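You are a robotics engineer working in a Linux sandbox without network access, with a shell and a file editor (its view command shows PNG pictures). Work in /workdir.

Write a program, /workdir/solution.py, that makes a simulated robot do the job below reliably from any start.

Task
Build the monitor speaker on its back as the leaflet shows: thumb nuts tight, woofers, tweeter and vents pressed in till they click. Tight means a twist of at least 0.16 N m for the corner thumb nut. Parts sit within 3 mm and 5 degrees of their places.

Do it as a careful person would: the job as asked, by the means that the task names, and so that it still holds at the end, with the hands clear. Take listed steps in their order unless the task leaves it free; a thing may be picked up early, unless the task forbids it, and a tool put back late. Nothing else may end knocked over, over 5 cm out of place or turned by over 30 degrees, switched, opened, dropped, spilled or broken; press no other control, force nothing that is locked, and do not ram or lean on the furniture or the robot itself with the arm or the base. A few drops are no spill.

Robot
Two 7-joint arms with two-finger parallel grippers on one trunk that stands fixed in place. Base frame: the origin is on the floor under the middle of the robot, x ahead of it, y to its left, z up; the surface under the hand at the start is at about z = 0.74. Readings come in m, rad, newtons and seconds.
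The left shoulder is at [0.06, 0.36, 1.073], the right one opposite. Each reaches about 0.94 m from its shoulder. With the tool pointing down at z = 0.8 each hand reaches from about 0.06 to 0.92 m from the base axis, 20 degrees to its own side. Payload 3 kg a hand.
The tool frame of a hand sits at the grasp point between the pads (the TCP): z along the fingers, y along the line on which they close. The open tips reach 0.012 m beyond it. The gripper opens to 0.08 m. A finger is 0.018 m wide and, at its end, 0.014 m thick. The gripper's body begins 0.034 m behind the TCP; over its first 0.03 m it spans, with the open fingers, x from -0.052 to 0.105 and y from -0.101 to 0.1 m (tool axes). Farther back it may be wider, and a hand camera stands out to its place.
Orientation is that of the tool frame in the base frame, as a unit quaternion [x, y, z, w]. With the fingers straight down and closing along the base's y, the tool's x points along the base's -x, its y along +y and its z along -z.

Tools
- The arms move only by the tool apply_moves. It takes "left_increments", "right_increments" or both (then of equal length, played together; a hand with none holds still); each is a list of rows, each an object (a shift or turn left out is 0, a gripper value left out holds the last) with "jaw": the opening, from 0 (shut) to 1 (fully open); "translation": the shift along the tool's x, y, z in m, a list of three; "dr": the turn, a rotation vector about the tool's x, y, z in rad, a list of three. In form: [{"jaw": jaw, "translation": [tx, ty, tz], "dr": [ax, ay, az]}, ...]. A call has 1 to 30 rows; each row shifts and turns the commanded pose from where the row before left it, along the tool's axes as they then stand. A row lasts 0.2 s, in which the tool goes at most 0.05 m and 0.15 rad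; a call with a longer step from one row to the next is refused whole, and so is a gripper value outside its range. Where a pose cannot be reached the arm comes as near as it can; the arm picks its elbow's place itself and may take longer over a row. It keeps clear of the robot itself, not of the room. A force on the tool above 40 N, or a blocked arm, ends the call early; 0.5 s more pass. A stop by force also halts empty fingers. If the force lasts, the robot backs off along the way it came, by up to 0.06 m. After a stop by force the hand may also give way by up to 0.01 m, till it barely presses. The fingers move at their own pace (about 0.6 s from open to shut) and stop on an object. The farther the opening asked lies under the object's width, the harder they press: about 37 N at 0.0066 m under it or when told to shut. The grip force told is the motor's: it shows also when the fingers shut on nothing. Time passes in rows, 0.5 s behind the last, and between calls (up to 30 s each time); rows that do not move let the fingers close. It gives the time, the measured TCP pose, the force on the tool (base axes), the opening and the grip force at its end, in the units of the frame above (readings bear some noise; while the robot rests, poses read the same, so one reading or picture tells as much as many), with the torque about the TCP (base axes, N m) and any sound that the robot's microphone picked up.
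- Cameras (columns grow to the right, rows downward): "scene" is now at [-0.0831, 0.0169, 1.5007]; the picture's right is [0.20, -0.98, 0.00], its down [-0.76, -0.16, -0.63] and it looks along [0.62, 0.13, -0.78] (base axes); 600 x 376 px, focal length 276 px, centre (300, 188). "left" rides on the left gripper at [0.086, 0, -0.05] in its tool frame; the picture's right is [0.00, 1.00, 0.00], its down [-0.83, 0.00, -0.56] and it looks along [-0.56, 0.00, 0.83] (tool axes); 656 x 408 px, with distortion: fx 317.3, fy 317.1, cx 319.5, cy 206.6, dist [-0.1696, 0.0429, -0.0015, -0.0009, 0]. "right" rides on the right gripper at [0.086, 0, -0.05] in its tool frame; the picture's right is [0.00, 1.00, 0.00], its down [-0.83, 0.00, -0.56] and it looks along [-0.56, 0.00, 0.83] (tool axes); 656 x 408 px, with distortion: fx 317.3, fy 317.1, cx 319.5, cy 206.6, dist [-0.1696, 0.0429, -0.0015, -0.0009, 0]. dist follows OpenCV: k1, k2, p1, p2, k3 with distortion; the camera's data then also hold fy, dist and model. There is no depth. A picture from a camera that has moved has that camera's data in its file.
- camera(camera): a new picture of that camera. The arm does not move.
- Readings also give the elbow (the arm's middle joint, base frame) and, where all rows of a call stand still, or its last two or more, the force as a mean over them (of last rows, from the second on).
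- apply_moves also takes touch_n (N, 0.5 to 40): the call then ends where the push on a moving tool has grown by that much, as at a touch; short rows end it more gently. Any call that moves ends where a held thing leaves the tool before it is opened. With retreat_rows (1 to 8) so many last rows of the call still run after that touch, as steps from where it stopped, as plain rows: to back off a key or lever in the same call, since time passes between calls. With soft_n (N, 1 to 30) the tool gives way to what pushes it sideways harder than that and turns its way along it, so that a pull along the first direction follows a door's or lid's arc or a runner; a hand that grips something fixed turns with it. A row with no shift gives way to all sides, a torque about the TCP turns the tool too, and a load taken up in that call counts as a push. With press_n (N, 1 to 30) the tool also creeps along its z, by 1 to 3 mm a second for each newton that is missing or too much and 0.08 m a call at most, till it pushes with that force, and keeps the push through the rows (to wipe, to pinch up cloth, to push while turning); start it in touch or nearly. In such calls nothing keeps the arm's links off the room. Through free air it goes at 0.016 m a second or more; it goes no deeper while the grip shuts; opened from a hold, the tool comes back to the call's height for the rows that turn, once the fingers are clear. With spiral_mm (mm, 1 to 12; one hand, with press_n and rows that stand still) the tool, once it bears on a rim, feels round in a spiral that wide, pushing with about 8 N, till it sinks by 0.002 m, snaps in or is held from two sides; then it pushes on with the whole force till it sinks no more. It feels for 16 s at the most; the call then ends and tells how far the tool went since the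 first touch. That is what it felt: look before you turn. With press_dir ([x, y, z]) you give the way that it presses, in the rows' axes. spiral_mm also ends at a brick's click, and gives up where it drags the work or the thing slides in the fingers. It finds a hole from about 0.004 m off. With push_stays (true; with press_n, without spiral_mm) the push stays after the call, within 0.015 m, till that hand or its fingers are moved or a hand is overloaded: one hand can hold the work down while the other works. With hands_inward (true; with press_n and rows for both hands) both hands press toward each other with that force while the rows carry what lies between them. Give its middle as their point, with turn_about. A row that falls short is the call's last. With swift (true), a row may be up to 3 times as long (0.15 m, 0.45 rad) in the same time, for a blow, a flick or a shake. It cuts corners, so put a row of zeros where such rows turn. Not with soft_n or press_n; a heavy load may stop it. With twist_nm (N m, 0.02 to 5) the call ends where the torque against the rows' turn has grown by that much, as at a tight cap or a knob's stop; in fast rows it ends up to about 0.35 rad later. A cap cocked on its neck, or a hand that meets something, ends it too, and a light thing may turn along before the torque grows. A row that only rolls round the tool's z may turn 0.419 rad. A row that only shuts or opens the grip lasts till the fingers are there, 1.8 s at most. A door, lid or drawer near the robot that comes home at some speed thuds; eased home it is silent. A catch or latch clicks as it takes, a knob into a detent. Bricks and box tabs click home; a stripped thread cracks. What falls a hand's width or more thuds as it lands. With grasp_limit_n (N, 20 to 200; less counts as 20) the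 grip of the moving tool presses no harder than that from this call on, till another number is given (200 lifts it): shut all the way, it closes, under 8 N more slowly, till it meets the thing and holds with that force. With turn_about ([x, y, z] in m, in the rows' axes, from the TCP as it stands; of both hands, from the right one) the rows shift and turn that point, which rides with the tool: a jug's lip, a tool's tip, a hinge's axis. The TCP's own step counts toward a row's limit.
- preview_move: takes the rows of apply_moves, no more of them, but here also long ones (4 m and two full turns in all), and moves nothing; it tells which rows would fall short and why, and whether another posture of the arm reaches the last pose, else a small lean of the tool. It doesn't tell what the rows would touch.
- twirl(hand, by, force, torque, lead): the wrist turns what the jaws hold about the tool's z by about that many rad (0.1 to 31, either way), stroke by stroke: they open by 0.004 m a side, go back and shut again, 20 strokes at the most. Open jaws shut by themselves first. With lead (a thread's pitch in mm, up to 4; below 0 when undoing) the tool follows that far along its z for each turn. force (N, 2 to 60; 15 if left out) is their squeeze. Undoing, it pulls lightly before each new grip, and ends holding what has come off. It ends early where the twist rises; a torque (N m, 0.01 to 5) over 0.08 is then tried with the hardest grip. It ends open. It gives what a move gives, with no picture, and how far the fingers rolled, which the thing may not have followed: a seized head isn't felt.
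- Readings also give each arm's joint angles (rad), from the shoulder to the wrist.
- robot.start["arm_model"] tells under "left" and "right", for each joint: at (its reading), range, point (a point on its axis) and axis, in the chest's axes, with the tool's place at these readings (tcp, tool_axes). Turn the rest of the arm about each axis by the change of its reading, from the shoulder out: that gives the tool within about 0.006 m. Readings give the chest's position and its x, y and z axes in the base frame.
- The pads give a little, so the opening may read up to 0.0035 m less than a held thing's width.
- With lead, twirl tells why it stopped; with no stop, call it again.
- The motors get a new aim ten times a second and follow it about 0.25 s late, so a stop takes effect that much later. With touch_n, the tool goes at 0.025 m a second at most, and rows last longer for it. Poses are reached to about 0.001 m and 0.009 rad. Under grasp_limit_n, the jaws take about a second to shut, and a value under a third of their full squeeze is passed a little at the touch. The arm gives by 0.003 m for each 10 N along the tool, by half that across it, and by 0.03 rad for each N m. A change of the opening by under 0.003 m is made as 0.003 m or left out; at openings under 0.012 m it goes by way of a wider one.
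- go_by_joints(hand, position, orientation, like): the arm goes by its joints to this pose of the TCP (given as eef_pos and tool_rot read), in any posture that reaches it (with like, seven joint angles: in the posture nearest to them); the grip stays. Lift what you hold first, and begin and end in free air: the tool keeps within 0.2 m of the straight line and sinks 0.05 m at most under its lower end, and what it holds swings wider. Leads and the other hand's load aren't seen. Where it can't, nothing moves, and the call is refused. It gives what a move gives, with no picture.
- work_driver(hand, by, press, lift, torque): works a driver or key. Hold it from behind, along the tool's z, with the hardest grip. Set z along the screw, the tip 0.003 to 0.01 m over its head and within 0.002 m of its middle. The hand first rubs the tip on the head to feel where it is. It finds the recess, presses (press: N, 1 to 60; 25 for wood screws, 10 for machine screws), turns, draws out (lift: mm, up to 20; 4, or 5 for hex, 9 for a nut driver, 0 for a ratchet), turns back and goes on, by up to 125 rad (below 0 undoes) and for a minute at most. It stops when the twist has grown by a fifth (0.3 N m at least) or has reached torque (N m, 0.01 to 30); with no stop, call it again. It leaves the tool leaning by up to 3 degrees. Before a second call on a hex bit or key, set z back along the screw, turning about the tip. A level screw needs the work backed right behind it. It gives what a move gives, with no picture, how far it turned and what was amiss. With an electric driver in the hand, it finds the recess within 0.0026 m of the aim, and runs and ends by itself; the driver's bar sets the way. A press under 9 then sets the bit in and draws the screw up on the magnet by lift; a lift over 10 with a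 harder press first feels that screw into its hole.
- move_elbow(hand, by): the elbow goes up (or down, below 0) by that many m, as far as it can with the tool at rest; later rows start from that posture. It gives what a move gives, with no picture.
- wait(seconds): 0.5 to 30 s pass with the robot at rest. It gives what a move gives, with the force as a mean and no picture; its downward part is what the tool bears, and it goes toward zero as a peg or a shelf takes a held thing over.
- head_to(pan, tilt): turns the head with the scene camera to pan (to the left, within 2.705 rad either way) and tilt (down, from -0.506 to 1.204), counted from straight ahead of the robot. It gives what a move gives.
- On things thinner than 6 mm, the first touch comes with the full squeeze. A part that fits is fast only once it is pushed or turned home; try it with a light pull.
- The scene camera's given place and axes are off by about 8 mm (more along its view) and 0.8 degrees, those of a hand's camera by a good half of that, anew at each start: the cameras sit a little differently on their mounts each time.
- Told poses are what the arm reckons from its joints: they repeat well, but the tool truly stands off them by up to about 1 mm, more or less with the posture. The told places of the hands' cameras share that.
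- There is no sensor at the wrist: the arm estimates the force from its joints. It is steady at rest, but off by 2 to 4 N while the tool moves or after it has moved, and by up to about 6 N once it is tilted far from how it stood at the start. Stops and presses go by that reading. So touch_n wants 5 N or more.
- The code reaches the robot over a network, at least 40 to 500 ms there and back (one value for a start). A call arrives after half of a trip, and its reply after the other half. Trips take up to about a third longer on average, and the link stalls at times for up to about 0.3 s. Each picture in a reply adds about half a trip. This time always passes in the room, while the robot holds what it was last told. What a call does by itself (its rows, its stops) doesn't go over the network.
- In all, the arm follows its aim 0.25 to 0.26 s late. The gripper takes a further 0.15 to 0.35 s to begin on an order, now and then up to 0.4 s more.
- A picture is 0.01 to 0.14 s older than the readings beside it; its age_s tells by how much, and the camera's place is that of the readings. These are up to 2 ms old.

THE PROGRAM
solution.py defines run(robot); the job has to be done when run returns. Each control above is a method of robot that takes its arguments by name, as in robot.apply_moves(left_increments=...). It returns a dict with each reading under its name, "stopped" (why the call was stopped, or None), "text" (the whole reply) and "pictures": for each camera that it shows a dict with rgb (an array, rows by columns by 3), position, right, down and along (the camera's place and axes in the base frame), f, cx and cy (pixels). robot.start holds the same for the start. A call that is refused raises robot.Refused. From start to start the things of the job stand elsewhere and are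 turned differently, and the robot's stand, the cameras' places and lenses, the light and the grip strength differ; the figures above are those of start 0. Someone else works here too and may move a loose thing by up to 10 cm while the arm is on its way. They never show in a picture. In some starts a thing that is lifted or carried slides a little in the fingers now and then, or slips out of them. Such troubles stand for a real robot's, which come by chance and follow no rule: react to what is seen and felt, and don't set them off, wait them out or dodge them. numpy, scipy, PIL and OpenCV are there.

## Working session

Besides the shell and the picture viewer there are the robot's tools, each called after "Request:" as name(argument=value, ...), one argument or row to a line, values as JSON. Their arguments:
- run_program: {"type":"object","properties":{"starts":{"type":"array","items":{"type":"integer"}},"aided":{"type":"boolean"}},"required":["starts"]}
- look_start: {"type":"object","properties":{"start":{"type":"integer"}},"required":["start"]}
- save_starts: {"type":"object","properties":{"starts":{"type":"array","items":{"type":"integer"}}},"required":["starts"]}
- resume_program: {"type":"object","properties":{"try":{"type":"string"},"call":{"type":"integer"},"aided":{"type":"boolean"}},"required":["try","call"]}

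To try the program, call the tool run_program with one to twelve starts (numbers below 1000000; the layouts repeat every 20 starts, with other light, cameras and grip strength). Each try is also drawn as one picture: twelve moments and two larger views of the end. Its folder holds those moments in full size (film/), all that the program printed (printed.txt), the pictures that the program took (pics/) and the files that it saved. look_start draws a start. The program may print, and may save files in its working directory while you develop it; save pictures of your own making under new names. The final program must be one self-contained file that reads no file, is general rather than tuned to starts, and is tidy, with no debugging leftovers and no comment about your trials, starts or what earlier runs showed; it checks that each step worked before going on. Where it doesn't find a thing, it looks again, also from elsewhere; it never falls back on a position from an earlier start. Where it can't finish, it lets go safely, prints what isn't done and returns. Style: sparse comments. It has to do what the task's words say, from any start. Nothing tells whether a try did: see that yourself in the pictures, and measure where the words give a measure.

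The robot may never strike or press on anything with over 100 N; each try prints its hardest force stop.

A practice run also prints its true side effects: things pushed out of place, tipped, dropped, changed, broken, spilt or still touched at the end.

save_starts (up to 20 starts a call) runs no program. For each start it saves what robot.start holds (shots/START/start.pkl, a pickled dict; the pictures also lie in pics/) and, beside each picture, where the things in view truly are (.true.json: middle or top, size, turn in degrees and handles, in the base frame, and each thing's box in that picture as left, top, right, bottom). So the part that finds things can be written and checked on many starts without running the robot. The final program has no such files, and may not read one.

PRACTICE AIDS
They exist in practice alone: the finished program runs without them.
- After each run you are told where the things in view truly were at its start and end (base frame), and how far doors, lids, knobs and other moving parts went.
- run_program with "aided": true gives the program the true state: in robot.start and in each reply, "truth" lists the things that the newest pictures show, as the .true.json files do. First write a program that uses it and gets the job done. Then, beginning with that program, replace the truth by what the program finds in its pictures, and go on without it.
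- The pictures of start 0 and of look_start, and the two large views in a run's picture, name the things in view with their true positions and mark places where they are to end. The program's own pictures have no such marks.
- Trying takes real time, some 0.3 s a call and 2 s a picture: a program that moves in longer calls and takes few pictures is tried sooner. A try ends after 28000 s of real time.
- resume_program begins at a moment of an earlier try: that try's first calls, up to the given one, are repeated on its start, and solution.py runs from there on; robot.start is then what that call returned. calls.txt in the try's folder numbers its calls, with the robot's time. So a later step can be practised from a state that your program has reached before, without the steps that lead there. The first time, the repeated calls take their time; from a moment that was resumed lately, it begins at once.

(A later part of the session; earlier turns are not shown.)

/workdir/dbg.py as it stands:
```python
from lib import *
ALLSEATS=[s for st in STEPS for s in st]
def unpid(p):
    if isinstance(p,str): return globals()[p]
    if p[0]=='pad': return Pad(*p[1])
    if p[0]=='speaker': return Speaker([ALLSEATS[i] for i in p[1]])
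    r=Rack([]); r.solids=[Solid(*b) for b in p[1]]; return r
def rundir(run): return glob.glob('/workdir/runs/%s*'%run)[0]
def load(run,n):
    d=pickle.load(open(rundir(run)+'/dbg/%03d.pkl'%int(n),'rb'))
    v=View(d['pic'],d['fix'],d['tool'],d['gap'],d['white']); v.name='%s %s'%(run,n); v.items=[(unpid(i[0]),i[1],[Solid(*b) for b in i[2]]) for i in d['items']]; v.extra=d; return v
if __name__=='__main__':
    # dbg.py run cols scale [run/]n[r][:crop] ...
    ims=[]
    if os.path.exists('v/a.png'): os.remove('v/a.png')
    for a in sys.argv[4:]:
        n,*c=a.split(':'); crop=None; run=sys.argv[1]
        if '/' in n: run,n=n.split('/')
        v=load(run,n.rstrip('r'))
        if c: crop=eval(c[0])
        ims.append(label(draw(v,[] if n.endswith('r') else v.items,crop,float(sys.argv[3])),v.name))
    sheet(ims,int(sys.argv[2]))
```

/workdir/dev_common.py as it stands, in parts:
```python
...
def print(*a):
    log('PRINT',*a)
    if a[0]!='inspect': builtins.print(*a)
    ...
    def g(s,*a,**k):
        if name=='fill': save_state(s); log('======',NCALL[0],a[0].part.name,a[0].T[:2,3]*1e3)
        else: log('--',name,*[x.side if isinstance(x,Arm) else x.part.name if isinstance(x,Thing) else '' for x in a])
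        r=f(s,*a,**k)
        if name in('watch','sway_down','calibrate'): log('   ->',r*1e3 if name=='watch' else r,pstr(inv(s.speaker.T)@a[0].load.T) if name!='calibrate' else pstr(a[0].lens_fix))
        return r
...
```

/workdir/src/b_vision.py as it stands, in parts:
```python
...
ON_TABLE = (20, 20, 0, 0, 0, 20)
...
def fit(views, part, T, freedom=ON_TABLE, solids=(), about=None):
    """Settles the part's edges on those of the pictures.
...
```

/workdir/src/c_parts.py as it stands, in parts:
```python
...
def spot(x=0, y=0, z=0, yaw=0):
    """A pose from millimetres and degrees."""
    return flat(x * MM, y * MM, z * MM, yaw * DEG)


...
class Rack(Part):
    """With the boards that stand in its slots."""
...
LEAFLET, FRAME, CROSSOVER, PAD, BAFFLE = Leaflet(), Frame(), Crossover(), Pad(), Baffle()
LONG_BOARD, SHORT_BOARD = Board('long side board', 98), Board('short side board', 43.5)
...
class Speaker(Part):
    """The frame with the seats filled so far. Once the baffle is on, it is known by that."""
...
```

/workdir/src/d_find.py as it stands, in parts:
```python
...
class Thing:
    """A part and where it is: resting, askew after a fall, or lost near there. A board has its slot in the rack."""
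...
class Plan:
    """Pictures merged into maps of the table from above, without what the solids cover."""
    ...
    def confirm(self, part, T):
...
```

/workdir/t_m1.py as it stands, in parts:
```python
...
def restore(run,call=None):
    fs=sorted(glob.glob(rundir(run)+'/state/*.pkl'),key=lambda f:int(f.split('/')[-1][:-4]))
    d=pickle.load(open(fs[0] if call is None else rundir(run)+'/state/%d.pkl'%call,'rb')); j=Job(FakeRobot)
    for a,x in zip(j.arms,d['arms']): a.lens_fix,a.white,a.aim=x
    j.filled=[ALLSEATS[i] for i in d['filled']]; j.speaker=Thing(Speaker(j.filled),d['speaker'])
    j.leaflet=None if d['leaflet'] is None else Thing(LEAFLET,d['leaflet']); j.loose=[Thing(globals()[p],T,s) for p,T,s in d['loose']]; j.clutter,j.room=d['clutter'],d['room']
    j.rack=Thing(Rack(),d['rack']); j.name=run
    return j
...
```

```bash
cd /workdir && cat src/b_vision.py
```

```text
class Solid:
    """A box, or a cylinder along its z, for sight lines and clearances."""

    def __init__(self, T, half, round=False):
        self.T, self.half, self.round = T, np.asarray(half, float), round

    def moved(self, T):
        return Solid(T @ self.T, self.half, self.round)

    def distance(self, points):
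        q = np.abs(apply(inv(self.T), points))
        if self.round:
            q = np.stack([np.hypot(q[..., 0], q[..., 1]), q[..., 2]], -1) - self.half[1:]
        else:
            q = q - self.half
        return np.linalg.norm(np.maximum(q, 0), axis=-1) + np.minimum(q.max(-1), 0)

    def hides(self, points, eye, margin):
        back = inv(self.T)
        p = apply(back, points)
        d = apply(back, eye) - p
        d[np.abs(d) < 1e-9] = 1e-9
        half = self.half + margin
        a, b = (-half - p) / d, (half - p) / d
        enter, leave = np.minimum(a, b), np.maximum(a, b)
        if self.round:
            dd, pd = (d[:, :2] ** 2).sum(1), (p[:, :2] * d[:, :2]).sum(1)
            root = np.sqrt(np.maximum(pd ** 2 - dd * ((p[:, :2] ** 2).sum(1) - half[0] ** 2), 0))
            enter[:, :2], leave[:, :2] = ((-pd - root) / dd)[:, None], ((-pd + root) / dd)[:, None]
        return np.maximum(enter.max(1), 0) < np.minimum(leave.min(1), 1)

    def surface(self, spacing=0.006):
        axes = [np.linspace(-h, h, int(2 * h / spacing) + 2) for h in self.half]
        p = np.stack(np.meshgrid(*axes), -1).reshape(-1, 3)
        p = p[(np.abs(p) > self.half - 1e-9).any(1)]
        if self.round:
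            p[:, :2] *= np.minimum(1, self.half[0] / (np.hypot(p[:, 0], p[:, 1]) + 1e-9))[:, None]
        return apply(self.T, p)


def box(x0, x1, y0, y1, z0, z1):
    """From millimetres, as are all the shapes below."""
    low, high = np.array([x0, y0, z0]) * MM, np.array([x1, y1, z1]) * MM
    return Solid(pose((low + high) / 2), np.abs(high - low) / 2)


def drum(radius, z0, z1, x=0, y=0):
    return Solid(pose(np.array([x, y, (z0 + z1) / 2]) * MM), np.array([radius, radius, (z1 - z0) / 2]) * MM, True)


def fingers(gap):
    g = gap / 2 / MM
    return [part for s in (-1, 1) for part in (
        box(-9, 9, s * g, s * (g + 14), -8, 12),
        box(-10, 10, s * (g + 7), s * (g + 19), -20, -8),
        box(-11, 11, s * (g + 7), s * (g + 27), -38, -20))]


HAND_BODY = [box(-21, 21, -101, 101, -50, -36), box(-29, 29, -102, 102, -105, -50),
             box(-52, -30, -21, 21, -90, -44), box(66, 105, -13, 13, -72, -34),
             box(28, 70, -6, 6, -100, -60), drum(50, -270, -105)]


@lru_cache(64)
def hand_boxes(gap):
    hand = HAND_BODY + fingers(gap)
    return np.array([solid.T[:3, 3] for solid in hand]), np.array([solid.half for solid in hand])


def hand_bottom(T, gap):
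    middles, halves = hand_boxes(gap)
    return (apply(T, middles)[:, 2] - halves @ np.abs(T[2, :3])).min()


def hand_distance(T, gap, points):
    """From the hand at T to the nearest of the points, if that is near at all."""
    middles, halves = hand_boxes(gap)
    points = apply(inv(T), points)
    points = points[(np.abs(points) < [0.15, 0.15, 0.3]).all(1)]
    outside = np.maximum(np.abs(points[:, None] - middles) - halves, 0)
    return np.sqrt((outside ** 2).sum(-1).min(initial=0.045 ** 2))


# ---------------------------------------------------------------- pictures

class View:
    """A picture with its camera's corrected pose and the solids that block its sight."""

    def __init__(self, picture, lens_fix=None, tool=None, gap=None, white=None):
        u, _, vt = np.linalg.svd(np.array([picture['right'], picture['down'], picture['along']]).T)
        self.told = pose(picture['position'], u @ vt)
        self.T = self.told if lens_fix is None else self.told @ lens_fix
        self.focal = np.array([picture['f'], picture.get('fy', picture['f'])])
        self.centre = np.array([picture['cx'], picture['cy']])
        self.dist = np.array(picture.get('dist', np.zeros(5)))
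        self.rgb = picture['rgb'].astype(np.float32)
        self.size = np.array(self.rgb.shape[1::-1])
        self.tool = tool
        self.blockers = [] if tool is None else [s.moved(tool) for s in fingers(gap)]
        self.carried = []
        self.white = self.table_colour() if white is None else white

    @property
    def eye(self):
        return self.T[:3, 3]

    def image(self, blur=0.0):
        """Colours relative to the table's, which is 1, 1, 1."""
        rgb = cv2.GaussianBlur(self.rgb, (0, 0), blur) if blur > 0.3 else self.rgb
        return rgb / self.white.astype(np.float32)

    def grain(self, p):
        """The pixels that count as one at the point p: more than one where it is near."""
        return np.clip(0.5 * MM * self.focal[0] / norm(p - self.eye), 1, 2.5)

    def smooth_at(self, p):
        return self.image(0.8 * (self.grain(p) - 1) ** 0.5)

    def project(self, points, T=None):
        T = self.T if T is None else T
        q = (np.asarray(points, float) - T[:3, 3]) @ T[:3, :3]
        z = np.maximum(q[..., 2], 1e-3)
        x, y = q[..., 0] / z, q[..., 1] / z
        r2 = np.minimum(x * x + y * y, 4)
        k1, k2, p1, p2, k3 = self.dist
        g = 1 + r2 * (k1 + r2 * (k2 + r2 * k3))
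        return self.centre + self.focal * np.stack([
            x * g + 2 * p1 * x * y + p2 * (r2 + 2 * x * x),
            y * g + p1 * (r2 + 2 * y * y) + 2 * p2 * x * y], -1)

    def ground(self):
        """For each pixel, the x and y at which it looks onto the table's level."""
        pixels = np.dstack(np.meshgrid(*map(np.arange, self.size))).reshape(-1, 1, 2)
        xy = cv2.undistortPoints((pixels - self.centre) / self.focal, np.eye(3), self.dist)[:, 0]
        rays = np.c_[xy, np.ones(len(xy))] @ self.T[:3, :3].T
        points = self.eye + rays * (TABLE - self.eye[2]) / np.minimum(rays[:, 2:], -1e-3)
        return points[:, :2].reshape(*self.rgb.shape[:2], 2)

    def inside(self, uv, border=3):
        return ((uv >= border) & (uv <= self.size - 1 - border)).all(-1)

    def sees(self, points, solids=()):
        seen = self.inside(self.project(points))
        for solid in [*self.blockers, *solids]:
            seen[seen] = ~solid.hides(points[seen], self.eye, 1.5 * MM)
        return seen

    def table_colour(self):
        x, y = np.meshgrid(np.arange(0.36, 0.72, 0.01), np.arange(-0.42, 0.42, 0.01))
        points = np.c_[x.ravel(), y.ravel(), np.full(x.size, TABLE)]
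        points = points[self.sees(points)]
        colours = sample(self.rgb, self.project(points)[:, None])[:, 0] if len(points) > 50 \
            else self.rgb[::8, ::8].reshape(-1, 3)
        white = np.median(colours, 0)
        for width in (0.3, 0.2, 0.15, 0.15):
            d = np.log((colours + 1) / (white + 1))
            weight = np.exp(-(d.mean(1) / width) ** 2 - (np.ptp(d, axis=1) / (width / 2)) ** 2) + 1e-9
            white = weight @ colours / weight.sum()
        return np.maximum(white, 5)


def sample(image, uv, how=cv2.INTER_LINEAR):
    uv = np.asarray(uv, np.float32)
    grid = uv.reshape(-1, uv.shape[-2], 2)
    parts = [cv2.remap(image, g[..., 0], g[..., 1], how, borderMode=cv2.BORDER_REPLICATE)
             for g in np.split(grid, range(30000, len(grid), 30000))]
    return np.concatenate(parts).reshape(uv.shape[:-1] + image.shape[2:])


# An edge is a row of point, tangent, outward direction and the change of colour outward.
DARK = np.ones(3) / 3
LIGHT = -DARK
ANY = np.zeros(3)


def edge_rows(points, tangents, outward, colour):
    columns = np.broadcast_arrays(np.asarray(points) * MM, tangents, outward, colour)
    return np.hstack(columns).astype(float)


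def ring(radius, z, colour, x=0, y=0, n=32):
    a = (np.arange(n) + 0.5) * 2 * np.pi / n
    out = np.c_[np.cos(a), np.sin(a), 0 * a]
    return edge_rows([x, y, z] + radius * out, np.cross(UP, out), out, colour)


def segment(a, b, outward, colour, spacing=4, least=2):
    a, b = np.array(a, float), np.array(b, float)
    n = max(least, int(norm(b - a) / spacing))
    t = (np.arange(n)[:, None] + 1) / (n + 1)
    return edge_rows(a + t * (b - a), unit(b - a), unit(outward), colour)


def drum_edges(solid, eye, colour, crease=None, n=32):
    """The outline of a cylinder seen from the eye, and its near rim if crease is given."""
    centre, (radius, _, half) = solid.T[:3, 3] / MM, solid.half / MM
    e = eye / MM - centre
    rows = []
    for s in (-1, 1):
        rim = ring(radius, centre[2] + s * half, colour, *centre[:2], n=n)
        wall_seen, face_seen = rim[:, 6:8] @ e[:2] > radius, s * e[2] > half
        if crease is not None and face_seen:
            rows.append(np.c_[rim[wall_seen, :9], np.tile(crease, (wall_seen.sum(), 1))])
        rim[:, 8] = 0 if face_seen else s
        rim[:, 6:8] *= face_seen
        rows.append(rim[wall_seen != face_seen])
        if norm(e[:2]) > 1.5 * radius:
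            a = np.arctan2(e[1], e[0]) + s * np.arccos(radius / norm(e[:2]))
            out = np.array([np.cos(a), np.sin(a), 0])
            foot = centre + radius * out
            rows.append(segment(foot - half * UP, foot + half * UP, out, colour, 6 * radius / n))
    return np.vstack(rows)


def box_edges(solid, eye, colour, crease=None, spacing=4, rounding=0, least=2):
    """The outline of a box seen from the eye, and its inner edges if crease is given."""
    centre, half = solid.T[:3, 3] / MM, solid.half / MM - rounding
    e, axes = eye / MM - centre, np.eye(3)
    rows = [np.zeros((0, 12))]
    for i, j, k in ((0, 1, 2), (1, 2, 0), (2, 0, 1)):
        for a in (-1, 1):
            for b in (-1, 1):
                first, second = a * e[j] > half[j] + rounding, b * e[k] > half[k] + rounding
                kind = colour if first != second else crease if first else None
                if kind is None:
                    continue
                middle, along = a * half[j] * axes[j] + b * half[k] * axes[k], half[i] * axes[i]
                out = b * axes[k] if first else a * axes[j]
                bulge = unit(a * axes[j] + b * axes[k])
                if first != second:
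                    across = unit(np.cross(axes[i], e - middle))
                    bulge = across * np.sign(across @ out)
                middle = centre + middle + rounding * bulge
                rows.append(segment(middle - along, middle + along, out, kind, spacing, least))
    return np.vstack(rows)


def placed_edges(view, part, T, solids):
    """The part's edges that the view can see, with their places and outward normals in it."""
    eye = apply(inv(T), view.eye)
    edges = part.edges(eye)
    for solid in part.solids:
        edges = edges[~solid.hides(edges[:, :3], eye, -0.6 * MM)]
    edges = edges[view.sees(apply(T, edges[:, :3]), solids)]
    uv, along, out = (view.project(apply(T, edges[:, :3] + 1e-4 * d))
                      for d in (0, edges[:, 3:6], edges[:, 6:9]))
    normal = unit(along - uv)[:, ::-1] * [1, -1]
    normal *= np.sign(((out - uv) * normal).sum(1))[:, None]
    return edges, uv, normal


def contrast(change, colour):
    either = np.sqrt((change ** 2).mean(-1))
    return np.where(colour.any(-1), (change * colour).sum(-1), either)


def find_edges(image, edges, uv, normal, reach):
    """Offsets along the normals to the nearest strong edges, and which of them are clear."""
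    s = np.arange(-reach - 1.5, reach + 1.51, 0.5)
    line = uv[:, None] + s[:, None] * normal[:, None]
    along = normal[:, None, ::-1] * [1, -1]
    profile = sum(sample(image, line + k * along, cv2.INTER_CUBIC) for k in (-1.2, 0, 1.2)) / 3
    slope = contrast(profile[:, 2:] - profile[:, :-2], edges[:, None, 9:])
    a, b, c, s = slope[:, :-2], slope[:, 1:-1], slope[:, 2:], s[2:-2]
    merit = np.where((b >= a) & (b >= c), np.sqrt(np.maximum(b, 0)) * np.exp(-0.5 * (s / reach) ** 2), 0)
    pick = np.arange(len(uv)), merit.argmax(1)
    a, b, c = a[pick], b[pick], c[pick]
    shift = s[pick[1]] + 0.25 * (a - c) / np.minimum(a - 2 * b + c, -1e-6)
    return shift, (merit[pick] > 0) & (b > 0.025)


def solve(residuals, x, scale, prior, rounds=4):
    """Robust least squares, with the given spread about zero for each unknown."""
    for _ in range(rounds):
        r = residuals(x)
        J = np.array([residuals(x + 1e-6 * e) - r for e in np.eye(len(x))]).T / 1e-6
        w = 1 / (scale ** 2 + r ** 2)
        information = J.T @ (J * w[:, None]) + np.diag(prior ** -2.0)
        x = x - np.linalg.solve(information, J.T @ (w * r) + x / prior ** 2)
    return x


class Fit:
    """A pose, with the share and the count of the part's visible edge points that agree with it."""

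    def __init__(self, T, share=0.0, count=0, marks=None):
        self.T, self.share, self.count, self.marks = T, share, count, marks

    def shows(self, part, strictness=1.0):
        return self.share >= strictness * part.least and self.count >= 12


ON_TABLE = (20, 20, 0, 0, 0, 20)
FREE = (20, 20, 20, 20, 20, 20)


def edge_marks(view, image, part, T, solids, reach):
    """How many of the part's edge points the view should see, and where it shows an edge near them."""
    edges, uv, normal = placed_edges(view, part, T, solids)
    if len(edges) < 8:
        return 0, None
    grain = view.grain(T[:3, 3])
    shift, clear = find_edges(image, edges, uv, grain * normal, reach)
    marks = view, edges[clear, :3], (uv + grain * shift[:, None] * normal)[clear], normal[clear]
    return len(edges), marks if clear.sum() >= 8 else None


def fit(views, part, T, freedom=ON_TABLE, solids=(), about=None):
    """Settles the part's edges on those of the pictures.

    The freedom is in mm and degrees, along the base's axes or those of the pose named by about."""
    about = pose(T[:3, 3]) if about is None else about
    prior = np.array(freedom) * np.repeat([MM, DEG], 3)
    basis, prior = np.eye(6)[prior > 0], prior[prior > 0]
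    local, x, images = inv(about) @ T, np.zeros(len(prior)), [view.smooth_at(T[:3, 3]) for view in views]

    def at(x):
        return nudge(about, x @ basis) @ local

    def residuals(x):
        return np.concatenate([((view.project(apply(at(x), points)) - uv) * normal).sum(1) / view.grain(T[:3, 3])
                               for view, points, uv, normal in marks])

    for reach in (4, 2.5, 1.5):
        counts, marks = zip(*(edge_marks(view, image, part, at(x), solids, reach) for view, image in zip(views, images)))
        marks = [m for m in marks if m]
        if not marks:
            return Fit(T)
        x = solve(residuals, x, 0.25 * reach, prior)
    count = int((np.abs(residuals(x)) < 0.8).sum())
    return Fit(at(x), count / sum(counts), count, marks)


def search(view, part, guesses, shifts, solids=()):
    """The best match of the part's edges among the guessed poses, each tried at all the shifts."""
    grain = view.grain(guesses[0][:3, 3])
    best, image = (-1.0, guesses[0]), view.smooth_at(guesses[0][:3, 3])
    for T in guesses:
        edges, uv, normal = placed_edges(view, part, T, solids)
        if len(edges) < 8:
            continue
        keep = np.linspace(0, len(edges) - 1, min(len(edges), 160)).astype(int)
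        edges, normal = edges[keep], 1.3 * grain * normal[keep]
        uv = view.project(apply(T, edges[:, :3]) + shifts[:, None])
        change = sample(image, uv + normal) - sample(image, uv - normal)
        score = (np.tanh(contrast(change, edges[:, 9:]) / 0.2) * view.inside(uv)).sum(1) / (len(edges) + 10)
        if score.max() > best[0]:
            best = score.max(), shifted(T, shifts[score.argmax()])
    return best[1]


def lattice(radius, step, first=(1, 0, 0), second=(0, 1, 0)):
    a, b = np.meshgrid(*[np.arange(-radius, radius + step / 2, step)] * 2)
    keep = np.hypot(a, b) <= radius * 1.05
    return np.outer(a[keep], first) + np.outer(b[keep], second)


def locate(view, part, T, radius=0.008, turn=0.0, freedom=ON_TABLE, solids=()):
    """Finds a part that stands within the radius and the turn of the pose T."""
    step = max(1.5 * norm(view.eye - T[:3, 3]) / view.focal[0], 0.7 * MM, radius / 12)
    n = int(turn * part.radius / step / 1.3)
    guesses = [pose(T[:3, 3], rz(a) @ T[:3, :3]) for a in np.arange(-n, n + 1) * turn / max(n, 1)]
    return fit([view], part, search(view, part, guesses, lattice(radius, step), solids), freedom, solids)


def locate_held(view, part, T, tool, freedom, solids=()):
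    """Finds a part in the fingers. It counts as having slid from T only where that fits clearly better."""
    best = fit([view], part, T, freedom, solids, tool)
    for slide, sideways, pivot in ((12 * MM, 0, 0), (4 * MM, 1, 6 * DEG), (12 * MM, 1, 24 * DEG)):
        if best.share < (0.72 if sideways else 0.85):
            step = max(1.5 * norm(view.eye - tool[:3, 3]) / view.focal[0], 0.7 * MM, sideways * slide / 10)
            n = int(pivot * part.radius / step / 1.5)
            turns = np.arange(-n, n + 1) * pivot / max(n, 1)
            guesses = [nudge(tool, [0, 0, 0, 0, a, 0]) @ inv(tool) @ T for a in turns]
            shifts = np.unique(lattice(slide, step, sideways * tool[:3, 0], tool[:3, 2]), axis=0)
            found = fit([view], part, search(view, part, guesses, shifts, solids), freedom, solids, tool)
            if found.share > best.share + (0.1 if sideways else 0.04) and found.count > best.count:
                best = found
    return best


def locate_seated(view, part, T, solids):
    """Finds a part at its seat T. It counts as riding on the seat's rim only where that fits clearly better."""
    level = locate(view, part, T, 3 * MM, 0, [3] * 6, solids)
    ways = [rz(a * DEG)[:, 0] for a in range(0, 360, 45)]
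    poses = [nudge(T, [*(2.5 * way + 0.55 * part.rim * UP) * MM, *np.cross(way, UP) * 0.7 * part.rim * MM / part.radius])
             for way in ways] + [raised(T, 0.9 * part.rim * MM)]
    riding = max((fit([view], part, T, [3] * 6, solids) for T in poses), key=lambda found: found.count)
    return riding if riding.count > 1.2 * level.count else level


def calibrate(fits):
    """A hand camera's true place on its mount, from fits of one resting flat part."""
    start = fits[0].T
    start = flat(*start[:2, 3], BAFFLE_REST, yaw_of(start))

    def residuals(x):
        T = nudge(start, [*x[6:9], 0, 0, x[9]])
        return np.concatenate([((v.project(apply(T, p), nudge(v.told, x[:6])) - uv) * n).sum(1)
                               for v, p, uv, n in (f.marks[0] for f in fits)])

    x = np.zeros(10)
    prior = np.array([6 * MM] * 3 + [0.6 * DEG] * 3 + [0.05, 0.05, 0.05 * MM, 0.2])
    for scale in (8, 2, 1):
        x = solve(residuals, x, scale, prior, 5)
    errors = np.abs(residuals(x))
    ends = np.cumsum([len(f.marks[0][1]) for f in fits])[:-1]
    worst = max(np.median(e) for e in np.split(errors, ends))
    return nudge(np.eye(4), x[:6]), nudge(start, [*x[6:9], 0, 0, x[9]]), worst
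```

```bash
cd /workdir && cat > t_k1.py <<'E'
from dbg import *
from multiprocessing import Pool
def views_of(run):
    st=sorted(glob.glob(rundir(run)+'/state/*.pkl'),key=lambda f:int(f.split('/')[-1][:-4]))
    d=pickle.load(open(st[0],'rb')); vs=[load(run,n) for n in range(1,9)]
    for v in vs:
        fix,white,_=d['arms'][v.extra['side']=='right']; v.T=v.told@fix; v.white=white
    return d,vs
def one(run):
    try: d,vs=views_of(run)
    except Exception as e: return run+' '+repr(e)[:40]
    racked=[Thing(p,s,s) for p,s in zip([LONG_BOARD]*2+[SHORT_BOARD]*2,Rack.slots)]; R=Rack(racked)
    sol=Thing(LEAFLET,d['leaflet']).body+Thing(Speaker(),d['speaker']).body
    out=[]
    for e in (0,180):
        T=d['rack']@spot(yaw=e); P=Plan(vs,sol)
        f=P.confirm(R,T); g=fit(vs,R,T,ON_TABLE,sol)
        out.append('%.2f n%d all %.2f n%d'%(f.share,f.count,g.share,g.count)+' '+' '.join('%.2f'%fit([v],R,g.T,ON_TABLE,sol).share for v in vs[:4]))
    return run+' '+' | '.join(out)
if __name__=='__main__':
    with Pool(2) as P: print('\n'.join(P.map(one,sys.argv[1:])))
E
OMP_NUM_THREADS=1 python t_k1.py $(ls runs | grep "^040\|^027"); python dbg.py 040_start136 2 1 1r 2r 3r 4r
```

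```text
multiprocessing.pool.RemoteTraceback: 
"""
Traceback (most recent call last):
  File "/workdir/t_k1.py", line 13, in one
    sol=Thing(LEAFLET,d['leaflet']).body+Thing(Speaker(),d['speaker']).body
        ~~~~~^^^^^^^^^^^^^^^^^^^^^^
  File "/workdir/src/d_find.py", line 51, in __init__
    self.origin = T[:2, 3]
                  ~^^^^^^^
TypeError: 'NoneType' object is not subscriptable
"""

The above exception was the direct cause of the following exception:

Traceback (most recent call last):
  File "/workdir/t_k1.py", line 21, in <module>
    with Pool(2) as P: print('\n'.join(P.map(one,sys.argv[1:])))
                                       ~~~~~^^^^^^^^^^^^^^^^^^
TypeError: 'NoneType' object is not subscriptable
```

View /workdir/v/a.png

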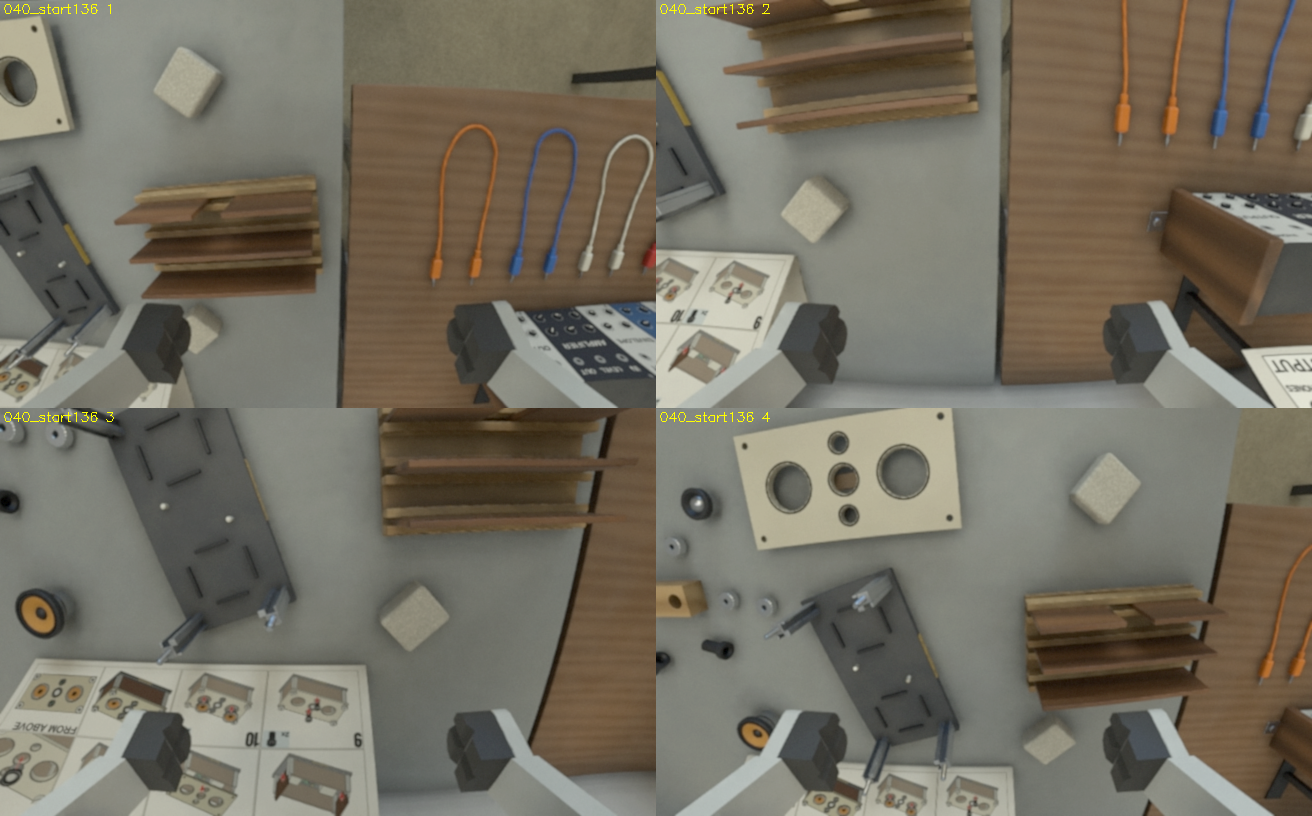

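```bash
cd /workdir && sed -i "s/sol=Thing(LEAFLET,d\['leaflet'\]).body+/sol=([] if d['leaflet'] is None else Thing(LEAFLET,d['leaflet']).body)+/; s/return run+' '+' | '/return run[-3:]+(' NOLEAF ' if d['leaflet'] is None else ' ')+' | '/" t_k1.py; OMP_NUM_THREADS=1 python t_k1.py $(ls runs | grep "^040\|^027")
```

```text
120 0.90 n476 all 0.82 n1806 0.91 0.83 0.90 0.89 | 0.83 n450 all 0.76 n1658 0.82 0.77 0.83 0.83
121 0.77 n484 all 0.76 n1739 0.74 0.76 0.83 0.83 | 0.74 n473 all 0.71 n1611 0.70 0.74 0.75 0.76
122 0.78 n438 all 0.63 n1623 0.78 0.75 0.75 0.75 | 0.74 n415 all 0.63 n1654 0.74 0.70 0.72 0.72
123 0.87 n557 all 0.52 n1451 0.88 0.79 0.87 0.83 | 0.79 n503 all 0.49 n1345 0.76 0.74 0.79 0.72
124 0.79 n525 all 0.73 n2194 0.84 0.76 0.78 0.83 | 0.73 n483 all 0.70 n2084 0.80 0.71 0.73 0.84
125 0.80 n427 all 0.67 n1219 0.96 0.80 0.86 0.89 | 0.76 n401 all 0.62 n1104 0.86 0.76 0.77 0.86
126 0.79 n497 all 0.64 n1677 0.76 0.75 0.79 0.75 | 0.73 n457 all 0.61 n1553 0.71 0.71 0.72 0.65
127 0.85 n524 all 0.77 n2222 0.86 0.82 0.86 0.95 | 0.78 n474 all 0.72 n2047 0.78 0.76 0.77 0.82
128 0.76 n498 all 0.67 n1941 0.84 0.75 0.76 0.90 | 0.74 n458 all 0.62 n1783 0.76 0.70 0.73 0.78
129 0.88 n562 all 0.55 n1306 0.89 0.52 0.88 0.76 | 0.79 n504 all 0.53 n1224 0.78 0.49 0.81 0.71
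130 0.80 n485 all 0.75 n1490 0.89 0.80 0.90 0.87 | 0.77 n474 all 0.70 n1373 0.79 0.77 0.84 0.78
131 0.74 n450 all 0.64 n1982 0.86 0.74 0.79 0.85 | 0.73 n518 all 0.60 n1824 0.77 0.72 0.73 0.82
132 0.85 n488 all 0.60 n1596 0.87 0.85 0.84 0.81 | 0.81 n471 all 0.57 n1484 0.79 0.80 0.79 0.78
133 0.86 n528 all 0.57 n1471 0.83 0.77 0.86 0.86 | 0.80 n502 all 0.56 n1446 0.75 0.70 0.81 0.73
134 0.81 n515 all 0.63 n1632 0.84 0.82 0.76 0.88 | 0.77 n495 all 0.57 n1493 0.72 0.77 0.70 0.79
135 0.89 n532 all 0.84 n2021 0.89 0.76 0.90 0.83 | 0.82 n485 all 0.79 n1837 0.80 0.73 0.83 0.77
136 0.63 n353 all 0.54 n1787 0.73 0.62 0.56 0.71 | 0.62 n353 all 0.57 n1883 0.81 0.61 0.59 0.79
137 NOLEAF 0.82 n499 all 0.76 n1984 0.90 0.83 0.82 0.90 | 0.78 n504 all 0.71 n1837 0.80 0.74 0.77 0.90
138 0.92 n405 all 0.85 n1818 0.91 0.82 0.79 0.93 | 0.81 n353 all 0.80 n1706 0.81 0.79 0.77 0.85
139 0.89 n473 all 0.72 n1344 0.89 0.78 0.89 0.87 | 0.73 n388 all 0.65 n1164 0.87 0.70 0.80 0.81
```

```bash
cd /workdir && grep -h "inspect damping" runs/040_start13*/log.txt | cut -c20- | head -40; grep -n "damping pad" runs/040_start139/log.txt | cut -c1-170 | head -60
```

```text
ng pad [-0.2 -0.7  0.3  0.   0.1 -0.1] 0.4 1.0 72
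ng pad [-0.8 -0.5  0.3  0.   0.1  0. ] 0.3 1.0 72
ng pad [ 0.6  0.2  0.4  0.1  0.1 -0.1] 0.4 1.0 72
ng pad [-0.5 -0.4  0.5 -0.1  0.  -0.3] 0.5 1.0 72
ng pad [0.8 1.1 0.4 0.2 0.1 0.3] 0.5 1.0 72
ng pad [ 0.2 -0.8  0.9 -0.4 -0.1  0.1] 1.1 1.0 72
ng pad [-0.1  0.3  0.3  0.  -0.1  0.3] 0.3 1.0 72
ng pad [ 1.7  0.5  2.7  0.1 -6.2  0.6] 5.3 1.0 72
ng pad [ 0.1 -0.3  0.6 -0.1  0.1 -0.1] 0.7 1.0 72
ng pad [ 0.1 -0.7  0.5 -0.2  0.   0.5] 0.6 1.0 72
ng pad [-0.3 -0.1  0.4  0.   0.2  0.1] 0.4 1.0 72
ng pad [-1.6 -0.5  3.1 -0.1  6.3 -0.1] 5.8 0.97 70
ng pad [ 1.  -0.7  0.5  0.  -0.4 -0.5] 0.6 1.0 72
ng pad [-1.8  0.1  0.2 -0.2  0.1  1. ] 0.4 1.0 72
ng pad [ 0.5 -0.3  0.7  0.5 -0.1  0.6] 1.0 1.0 72
ng pad [-0.   0.   0.2  0.2 -0.1  0.1] 0.4 1.0 72
ng pad [-0.4 -1.4  0.3 -0.2  0.5 -0.1] 0.6 1.0 72
ng pad [-0.7  0.3  0.3 -0.   0.4  0.2] 0.5 1.0 72
ng pad [-0.2 -1.2  0.4  0.  -0.2 -0.5] 0.5 0.99 71
ng pad [-1.8  0.1  3.1 -0.5  5.8  0.3] 5.7 1.0 72
ng pad [-2.1  0.5  3.2 -0.   5.7 -0.1] 5.6 0.99 71
ng pad [-1.2  0.2  3.1 -0.2  6.1 -0.1] 5.8 0.99 71
ng pad [-2.1  0.6  3.1 -0.3  5.8 -0.2] 5.7 1.0 72
ng pad [ 0.1 -1.   0.6  0.1  0.   0.1] 0.7 1.0 72
ng pad [ 2.2  0.1  3.  -0.6 -5.8  0.7] 5.7 0.89 64
ng pad [ 1.6  0.2  3.2 -0.1 -6.1  0.2] 5.7 0.97 70
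ng pad [ 1.4  0.1  3.  -0.2 -5.9  0.4] 5.5 0.92 66
ng pad [ 1.5 -0.   3.  -0.6 -5.6  0.4] 5.7 0.9 65
ng pad [ 2.7  0.1  3.1 -0.1 -6.1  0.2] 5.6 0.96 69
ng pad [-0.   0.8  0.4  0.1  0.2  0.2] 0.6 1.0 72
ng pad [ 0.2  0.9 -0.1  1.1  0.2 -0.5] 0.5 0.97 70
79: find damping pad 2 [([0.484, 0.369], 30), ([0.391, 0.346], 64)]
115:====== 62 damping pad [-63.   0.]
116:-- pick left damping pad 
120: loc 21 damping pad [0.34 0.29 0.  ] [ 0.    0.   -0.28] 0.94 n68
129: held 22 damping pad [ 0.1  0.1 -0.3] [-0.   0.1  0.1] 0.92 n22
133: held 23 damping pad [0.1 0.  0.4] [0.  0.1 0.1] 0.83 n20
143:-- inspect left damping pad  
145: loc 24 damping pad [ 0.23 -2.17  2.99] [-5.83  0.29  0.71] 0.89 n64
146:PRINT inspect damping pad [ 2.2  0.1  3.  -0.6 -5.8  0.7] 5.7 0.89 64
147:PRINT damping pad: it does not sit right
148:-- pick left damping pad 
152: loc 25 damping pad [0.02 0.02 0.  ] [-0.    0.   -0.15] 0.99 n71
163: held 26 damping pad [ 0.1 -0.2  1. ] [-0.1  0.   0.1] 1.00 n24
167: held 27 damping pad [ 0.1  0.2 -0.1] [-0.1  0.1  0.1] 1.00 n24
175:-- inspect left damping pad  
177: loc 28 damping pad [ 0.24 -1.61  3.15] [-6.1  -0.22  0.19] 0.97 n70
178:PRINT inspect damping pad [ 1.6  0.2  3.2 -0.1 -6.1  0.2] 5.7 0.97 70
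179:PRINT damping pad: it does not sit right
180:-- pick left damping pad 
184: loc 29 damping pad [ 0.01 -0.24  0.  ] [-0.    0.    0.03] 1.00 n72
192: held 30 damping pad [0.1 0.  1.1] [-0.   0.1  0. ] 0.79 n19
196: held 31 damping pad [ 0.1  0.2 -0.5] [-0.   0.1  0.1] 1.00 n24
206:-- inspect left damping pad  
208: loc 32 damping pad [ 0.13 -1.35  2.97] [-5.87 -0.04  0.37] 0.92 n66
209:PRINT inspect damping pad [ 1.4  0.1  3.  -0.2 -5.9  0.4] 5.5 0.92 66
210:PRINT damping pad: it does not sit right
211:-- pick left damping pad 
215: loc 33 damping pad [-0.33  0.24  0.  ] [-0.    0.   -0.09] 0.99 n71
223: held 34 damping pad [-0.  -0.5  0.1] [-0.1 -0.  -0.1] 1.00 n24
227: held 35 damping pad [-0.   0.7 -0.3] [-0.1 -0.   0.1] 1.00 n24
237:-- inspect left damping pad  
239: loc 36 damping pad [ 0.03 -1.5   3.02] [-5.65  0.31  0.39] 0.90 n65
240:PRINT inspect damping pad [ 1.5 -0.   3.  -0.6 -5.6  0.4] 5.7 0.9 65
241:PRINT damping pad: it does not sit right
242:-- pick left damping pad 
246: loc 37 damping pad [ 0.01 -0.05  0.  ] [-0.   -0.   -0.19] 0.97 n70
255: held 38 damping pad [-0.1 -0.  -0.5] [ 0.1 -0.1 -0. ] 1.00 n23
259: held 39 damping pad [ 0.  -0.1 -0.5] [ 0.1  0.  -0. ] 1.00 n23
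266:-- inspect left damping pad  
268: loc 40 damping pad [ 0.24 -2.69  3.06] [-6.09 -0.22  0.16] 0.96 n69
269:PRINT inspect damping pad [ 2.7  0.1  3.1 -0.1 -6.1  0.2] 5.6 0.96 69
270:PRINT damping pad: it does not sit right
271:-- pick left damping pad 
275: loc 41 damping pad [-0.15 -0.18  0.  ] [ 0.   -0.    0.11] 0.99 n71
286: held 42 damping pad [ 2.2 -0.3 -2.4] [ 0. -6.  0.] 0.85 n28
290: held 43 damping pad [-0.1  0.2 -0.2] [0.  0.1 0.1] 0.91 n31
299:-- inspect left damping pad  
301: loc 44 damping pad [0.81 0.06 0.44] [ 0.21 -0.08  0.19] 1.00 n72
302:PRINT inspect damping pad [-0.   0.8  0.4  0.1  0.2  0.2] 0.6 1.0 72
303:====== 196 damping pad [63.  0.]
304:-- pick left damping pad 
308: loc 45 damping pad [0.1  0.44 0.  ] [0.   0.   0.36] 0.90 n65
318: held 46 damping pad [-1.2 -0.   3.1] [-0.1  4.   0.1] 0.79 n22
322: held 47 damping pad [ 0.2  0.1 -1.3] [ 0.  -5.9  0.1] 0.79 n22
330:-- inspect left damping pad  
332: loc 48 damping pad [-0.9   0.14 -0.07] [-0.25  1.05 -0.48] 0.97 n70
333:PRINT inspect damping pad [ 0.2  0.9 -0.1  1.1  0.2 -0.5] 0.5 0.97 70
```

```bash
cd /workdir && sed -n 115,240p runs/040_start139/log.txt | cut -c1-170 | head -70; python dbg.py 040_start139 3 1 22 23 24 27 28 44
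```

```text
====== 62 damping pad [-63.   0.]
-- pick left damping pad 
  #63 140s l x3  [609.1 115.5 929.8] -87.4 [ 4. -2.  2.] g35.7 0N m0.07 J0.1,-0.1 
  #64 144s l x15  [479.8 366.4 931.8] 30.7 [ 1. -2.  1.] g75.6 0N m0.24 J-0.1,-0.0 
  #65 150s l x3 touch=12 [479.6 366.1 805.3] 30.6 [-0. -1.  2.] g75.6 0N m0.22 J-0.1,0.1 
 loc 21 damping pad [0.34 0.29 0.  ] [ 0.    0.   -0.28] 0.94 n68
  #67 152s l x1 touch=12 [479.2 366.9 780.7] 30.1 [ 2. -1.  2.] g75.6 0N m0.33 J-0.1,0.1 
  #68 153s l x1  [480.1 367.  779.9] 30.1 [ 1. -2.  1.] g75.6 0N m0.30 J-0.1,0.1 
  #69 155s l x5 touch=8 [479.4 367.  760. ] 30.1 [ 1. -1.  1.] g75.6 0N m0.14 J-0.1,0.1 
  #70 159s l x6 grasp=20 [479.6 366.9 760.4] 30.1 [ 1. -1.  4.] g32.2 18N m0.06 J-0.0,0.1 
  #71 160s l x3  [479.3 366.9 789.9] 30.1 [-1. -1.  0.] g32.2 18N m0.07 J-0.1,0.1 
-- approach left 
  #72 162s l x4  [479.9 366.6 930.8] 30.1 [-0. -1.  1.] g32.2 18N m0.10 J-0.1,-0.0 
  #73 166s l x15  [609.7  59.5 930.1] -87.2 [1. 0. 0.] g32.2 17N m0.03 J0.1,-0.1 
 held 22 damping pad [ 0.1  0.1 -0.3] [-0.   0.1  0.1] 0.92 n22
 loc 22 speaker frame [-0.21  0.07 -0.5 ] [0.   0.   0.08] 0.86 n383
-- aim_at left   
  #75 173s l x4 touch=12 [610.6  58.6 792.7] -87.2 [ 1. -1.  2.] g32.2 18N m0.27 J0.1,-0.1 
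 held 23 damping pad [0.1 0.  0.4] [0.  0.1 0.1] 0.83 n20
 loc 23 speaker frame [ 0.19  0.3  -0.65] [ 0.    0.   -0.05] 0.88 n105
  #77 175s l x1 touch=12 [610.6  59.2 785.2] -87.2 [ 1.  0. -0.] g32.2 17N m0.22 J0.1,-0.1 
  #78 176s l x1  [610.5  60.4 785.1] -87.2 [ 1. -1. -1.] g32.2 17N m0.18 J0.1,-0.1 
  #79 177s l x1  [610.7  60.4 785.3] -87.2 [ 1. -1. -0.] g32.2 18N m0.19 J0.1,-0.1 
  #80 178s l x1  [610.6  59.5 785.2] -87.2 [ 2. -1.  0.] g32.2 18N m0.08 J0.1,-0.1 
  #81 180s l x3 touch=7 [610.4  59.5 779.1] -87.2 [ 2. -0.  1.] g32.2 18N m0.10 J0.1,-0.1 stopped in row 3: TOUCH
  #82 181s l x2 touch=7 [610.6  59.1 778.7] -87.2 [ 2. -1.  3.] g32.2 17N m0.13 J0.1,-0.1 stopped in row 2: TOUCH
  #83 183s l x1  [610.7  59.1 778.7] -87.2 [ 2. -1.  2.] g66.1 0N m0.13 J0.1,-0.1 
  #84 184s l x5  [609.8  59.5 838.5] -87.2 [ 1. -1.  0.] g66.1 0N m-0.08 J0.1,-0.1 
-- inspect left damping pad  
 loc 24 speaker frame [-0.17  0.03 -0.23] [ 0.  0. -0.] 0.83 n189
 loc 24 damping pad [ 0.23 -2.17  2.99] [-5.83  0.29  0.71] 0.89 n64
PRINT inspect damping pad [ 2.2  0.1  3.  -0.6 -5.8  0.7] 5.7 0.89 64
PRINT damping pad: it does not sit right
-- pick left damping pad 
  #86 187s l x3  [610.   59.6 930.1] -87.2 [ 2. -0. -0.] g66.1 0N m0.11 J0.2,-0.1 
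  #87 189s l x1  [611.4  59.8 929.6] -86.8 [ 2. -1.  0.] g76.3 0N m0.15 J0.2,0.0 
  #88 194s l x3 touch=12 [610.1  59.3 820.4] -86.8 [-0.  0. -0.] g76.3 0N m0.13 J0.2,-0.0 
 loc 25 damping pad [0.02 0.02 0.  ] [-0.    0.   -0.15] 0.99 n71
  #90 196s l x1 touch=12 [610.5  60.  795.2] -86.8 [ 2. -0.  2.] g76.3 0N m0.33 J0.2,-0.0 
  #91 197s l x1  [610.4  60.  795.3] -86.8 [ 2. -0.  2.] g76.3 0N m0.33 J0.2,-0.0 
  #92 198s l x1  [610.4  60.  795.3] -86.8 [ 2. -0.  2.] g76.3 0N m0.33 J0.2,-0.0 
  #93 200s l x1  [610.4  59.1 795.3] -86.9 [ 2. -0.  1.] g76.3 0N m0.28 J0.2,-0.0 
  #94 201s l x4 touch=8 [610.5  59.3 774.7] -86.9 [ 2. -0.  1.] g76.3 0N m0.32 J0.2,-0.0 
  #95 205s l x6 grasp=20 [610.5  59.  776.2] -87.1 [ 2. -0.  4.] g32.5 18N m0.06 J0.2,-0.0 
  #96 207s l x2  [610.3  59.3 804.4] -87.1 [ 1. -2. -0.] g32.2 17N m-0.03 J0.2,-0.0 
-- approach left 
  #97 208s l x3  [611.2  60.2 929.8] -87.1 [ 1. -2. -0.] g32.2 18N m0.01 J0.2,0.0 
  #98 209s l x1  [611.5  60.1 930. ] -87.4 [ 1. -1. -0.] g32.2 18N m0.04 J0.2,-0.1 
 held 26 damping pad [ 0.1 -0.2  1. ] [-0.1  0.   0.1] 1.00 n24
 loc 26 speaker frame [-0.1  -0.33 -0.36] [0.   0.   0.04] 0.86 n381
-- aim_at left   
  #100 216s l x4 touch=12 [610.4  58.9 793.1] -87.6 [ 2. -3.  1.] g32.2 17N m0.29 J0.1,-0.1 
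 held 27 damping pad [ 0.1  0.2 -0.1] [-0.1  0.1  0.1] 1.00 n24
 loc 27 speaker frame [ 0.21  0.16 -0.39] [ 0.    0.   -0.07] 0.91 n107
  #102 219s l x1 touch=12 [609.7  58.7 784.4] -87.4 [ 2. -2.  0.] g32.2 18N m0.28 J0.1,-0.1 
  #103 220s l x1  [610.4  58.9 784.6] -87.4 [ 1. -2. -1.] g32.2 17N m0.16 J0.1,-0.1 
  #104 221s l x3 touch=7 [610.5  59.3 779. ] -87.4 [ 2. -1.  1.] g32.2 17N m0.14 J0.1,-0.1 stopped in row 3: TOUCH
  #105 223s l x2 touch=7 [610.4  59.2 778.7] -87.5 [ 1. -1.  1.] g32.2 17N m0.09 J0.1,-0.2 stopped in row 2: TOUCH
  #106 224s l x1  [610.4  59.3 778.6] -87.5 [ 1. -1.  1.] g65.8 0N m0.10 J0.1,-0.2 
  #107 226s l x4  [610.6  60.  837.8] -87.5 [ 1.  0. -1.] g65.8 0N m0.02 J0.2,-0.1 
-- inspect left damping pad  
 loc 28 speaker frame [-0.16  0.23 -0.38] [0.   0.   0.01] 0.75 n171
 loc 28 damping pad [ 0.24 -1.61  3.15] [-6.1  -0.22  0.19] 0.97 n70
PRINT inspect damping pad [ 1.6  0.2  3.2 -0.1 -6.1  0.2] 5.7 0.97 70
PRINT damping pad: it does not sit right
-- pick left damping pad 
  #109 229s l x3  [610.8  59.4 930.3] -87.5 [ 3. -1.  0.] g65.8 0N m-0.04 J0.2,-0.1 
  #110 230s l x1  [610.5  60.4 930.1] -87.1 [ 2. -1.  2.] g75.9 0N m-0.02 J0.2,0.0 
  #111 236s l x3 touch=12 [610.2  60.5 820.1] -87.1 [ 2. -3.  1.] g75.9 0N m0.24 J0.2,-0.0 
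 loc 29 damping pad [ 0.01 -0.24  0.  ] [-0.    0.    0.03] 1.00 n72
```

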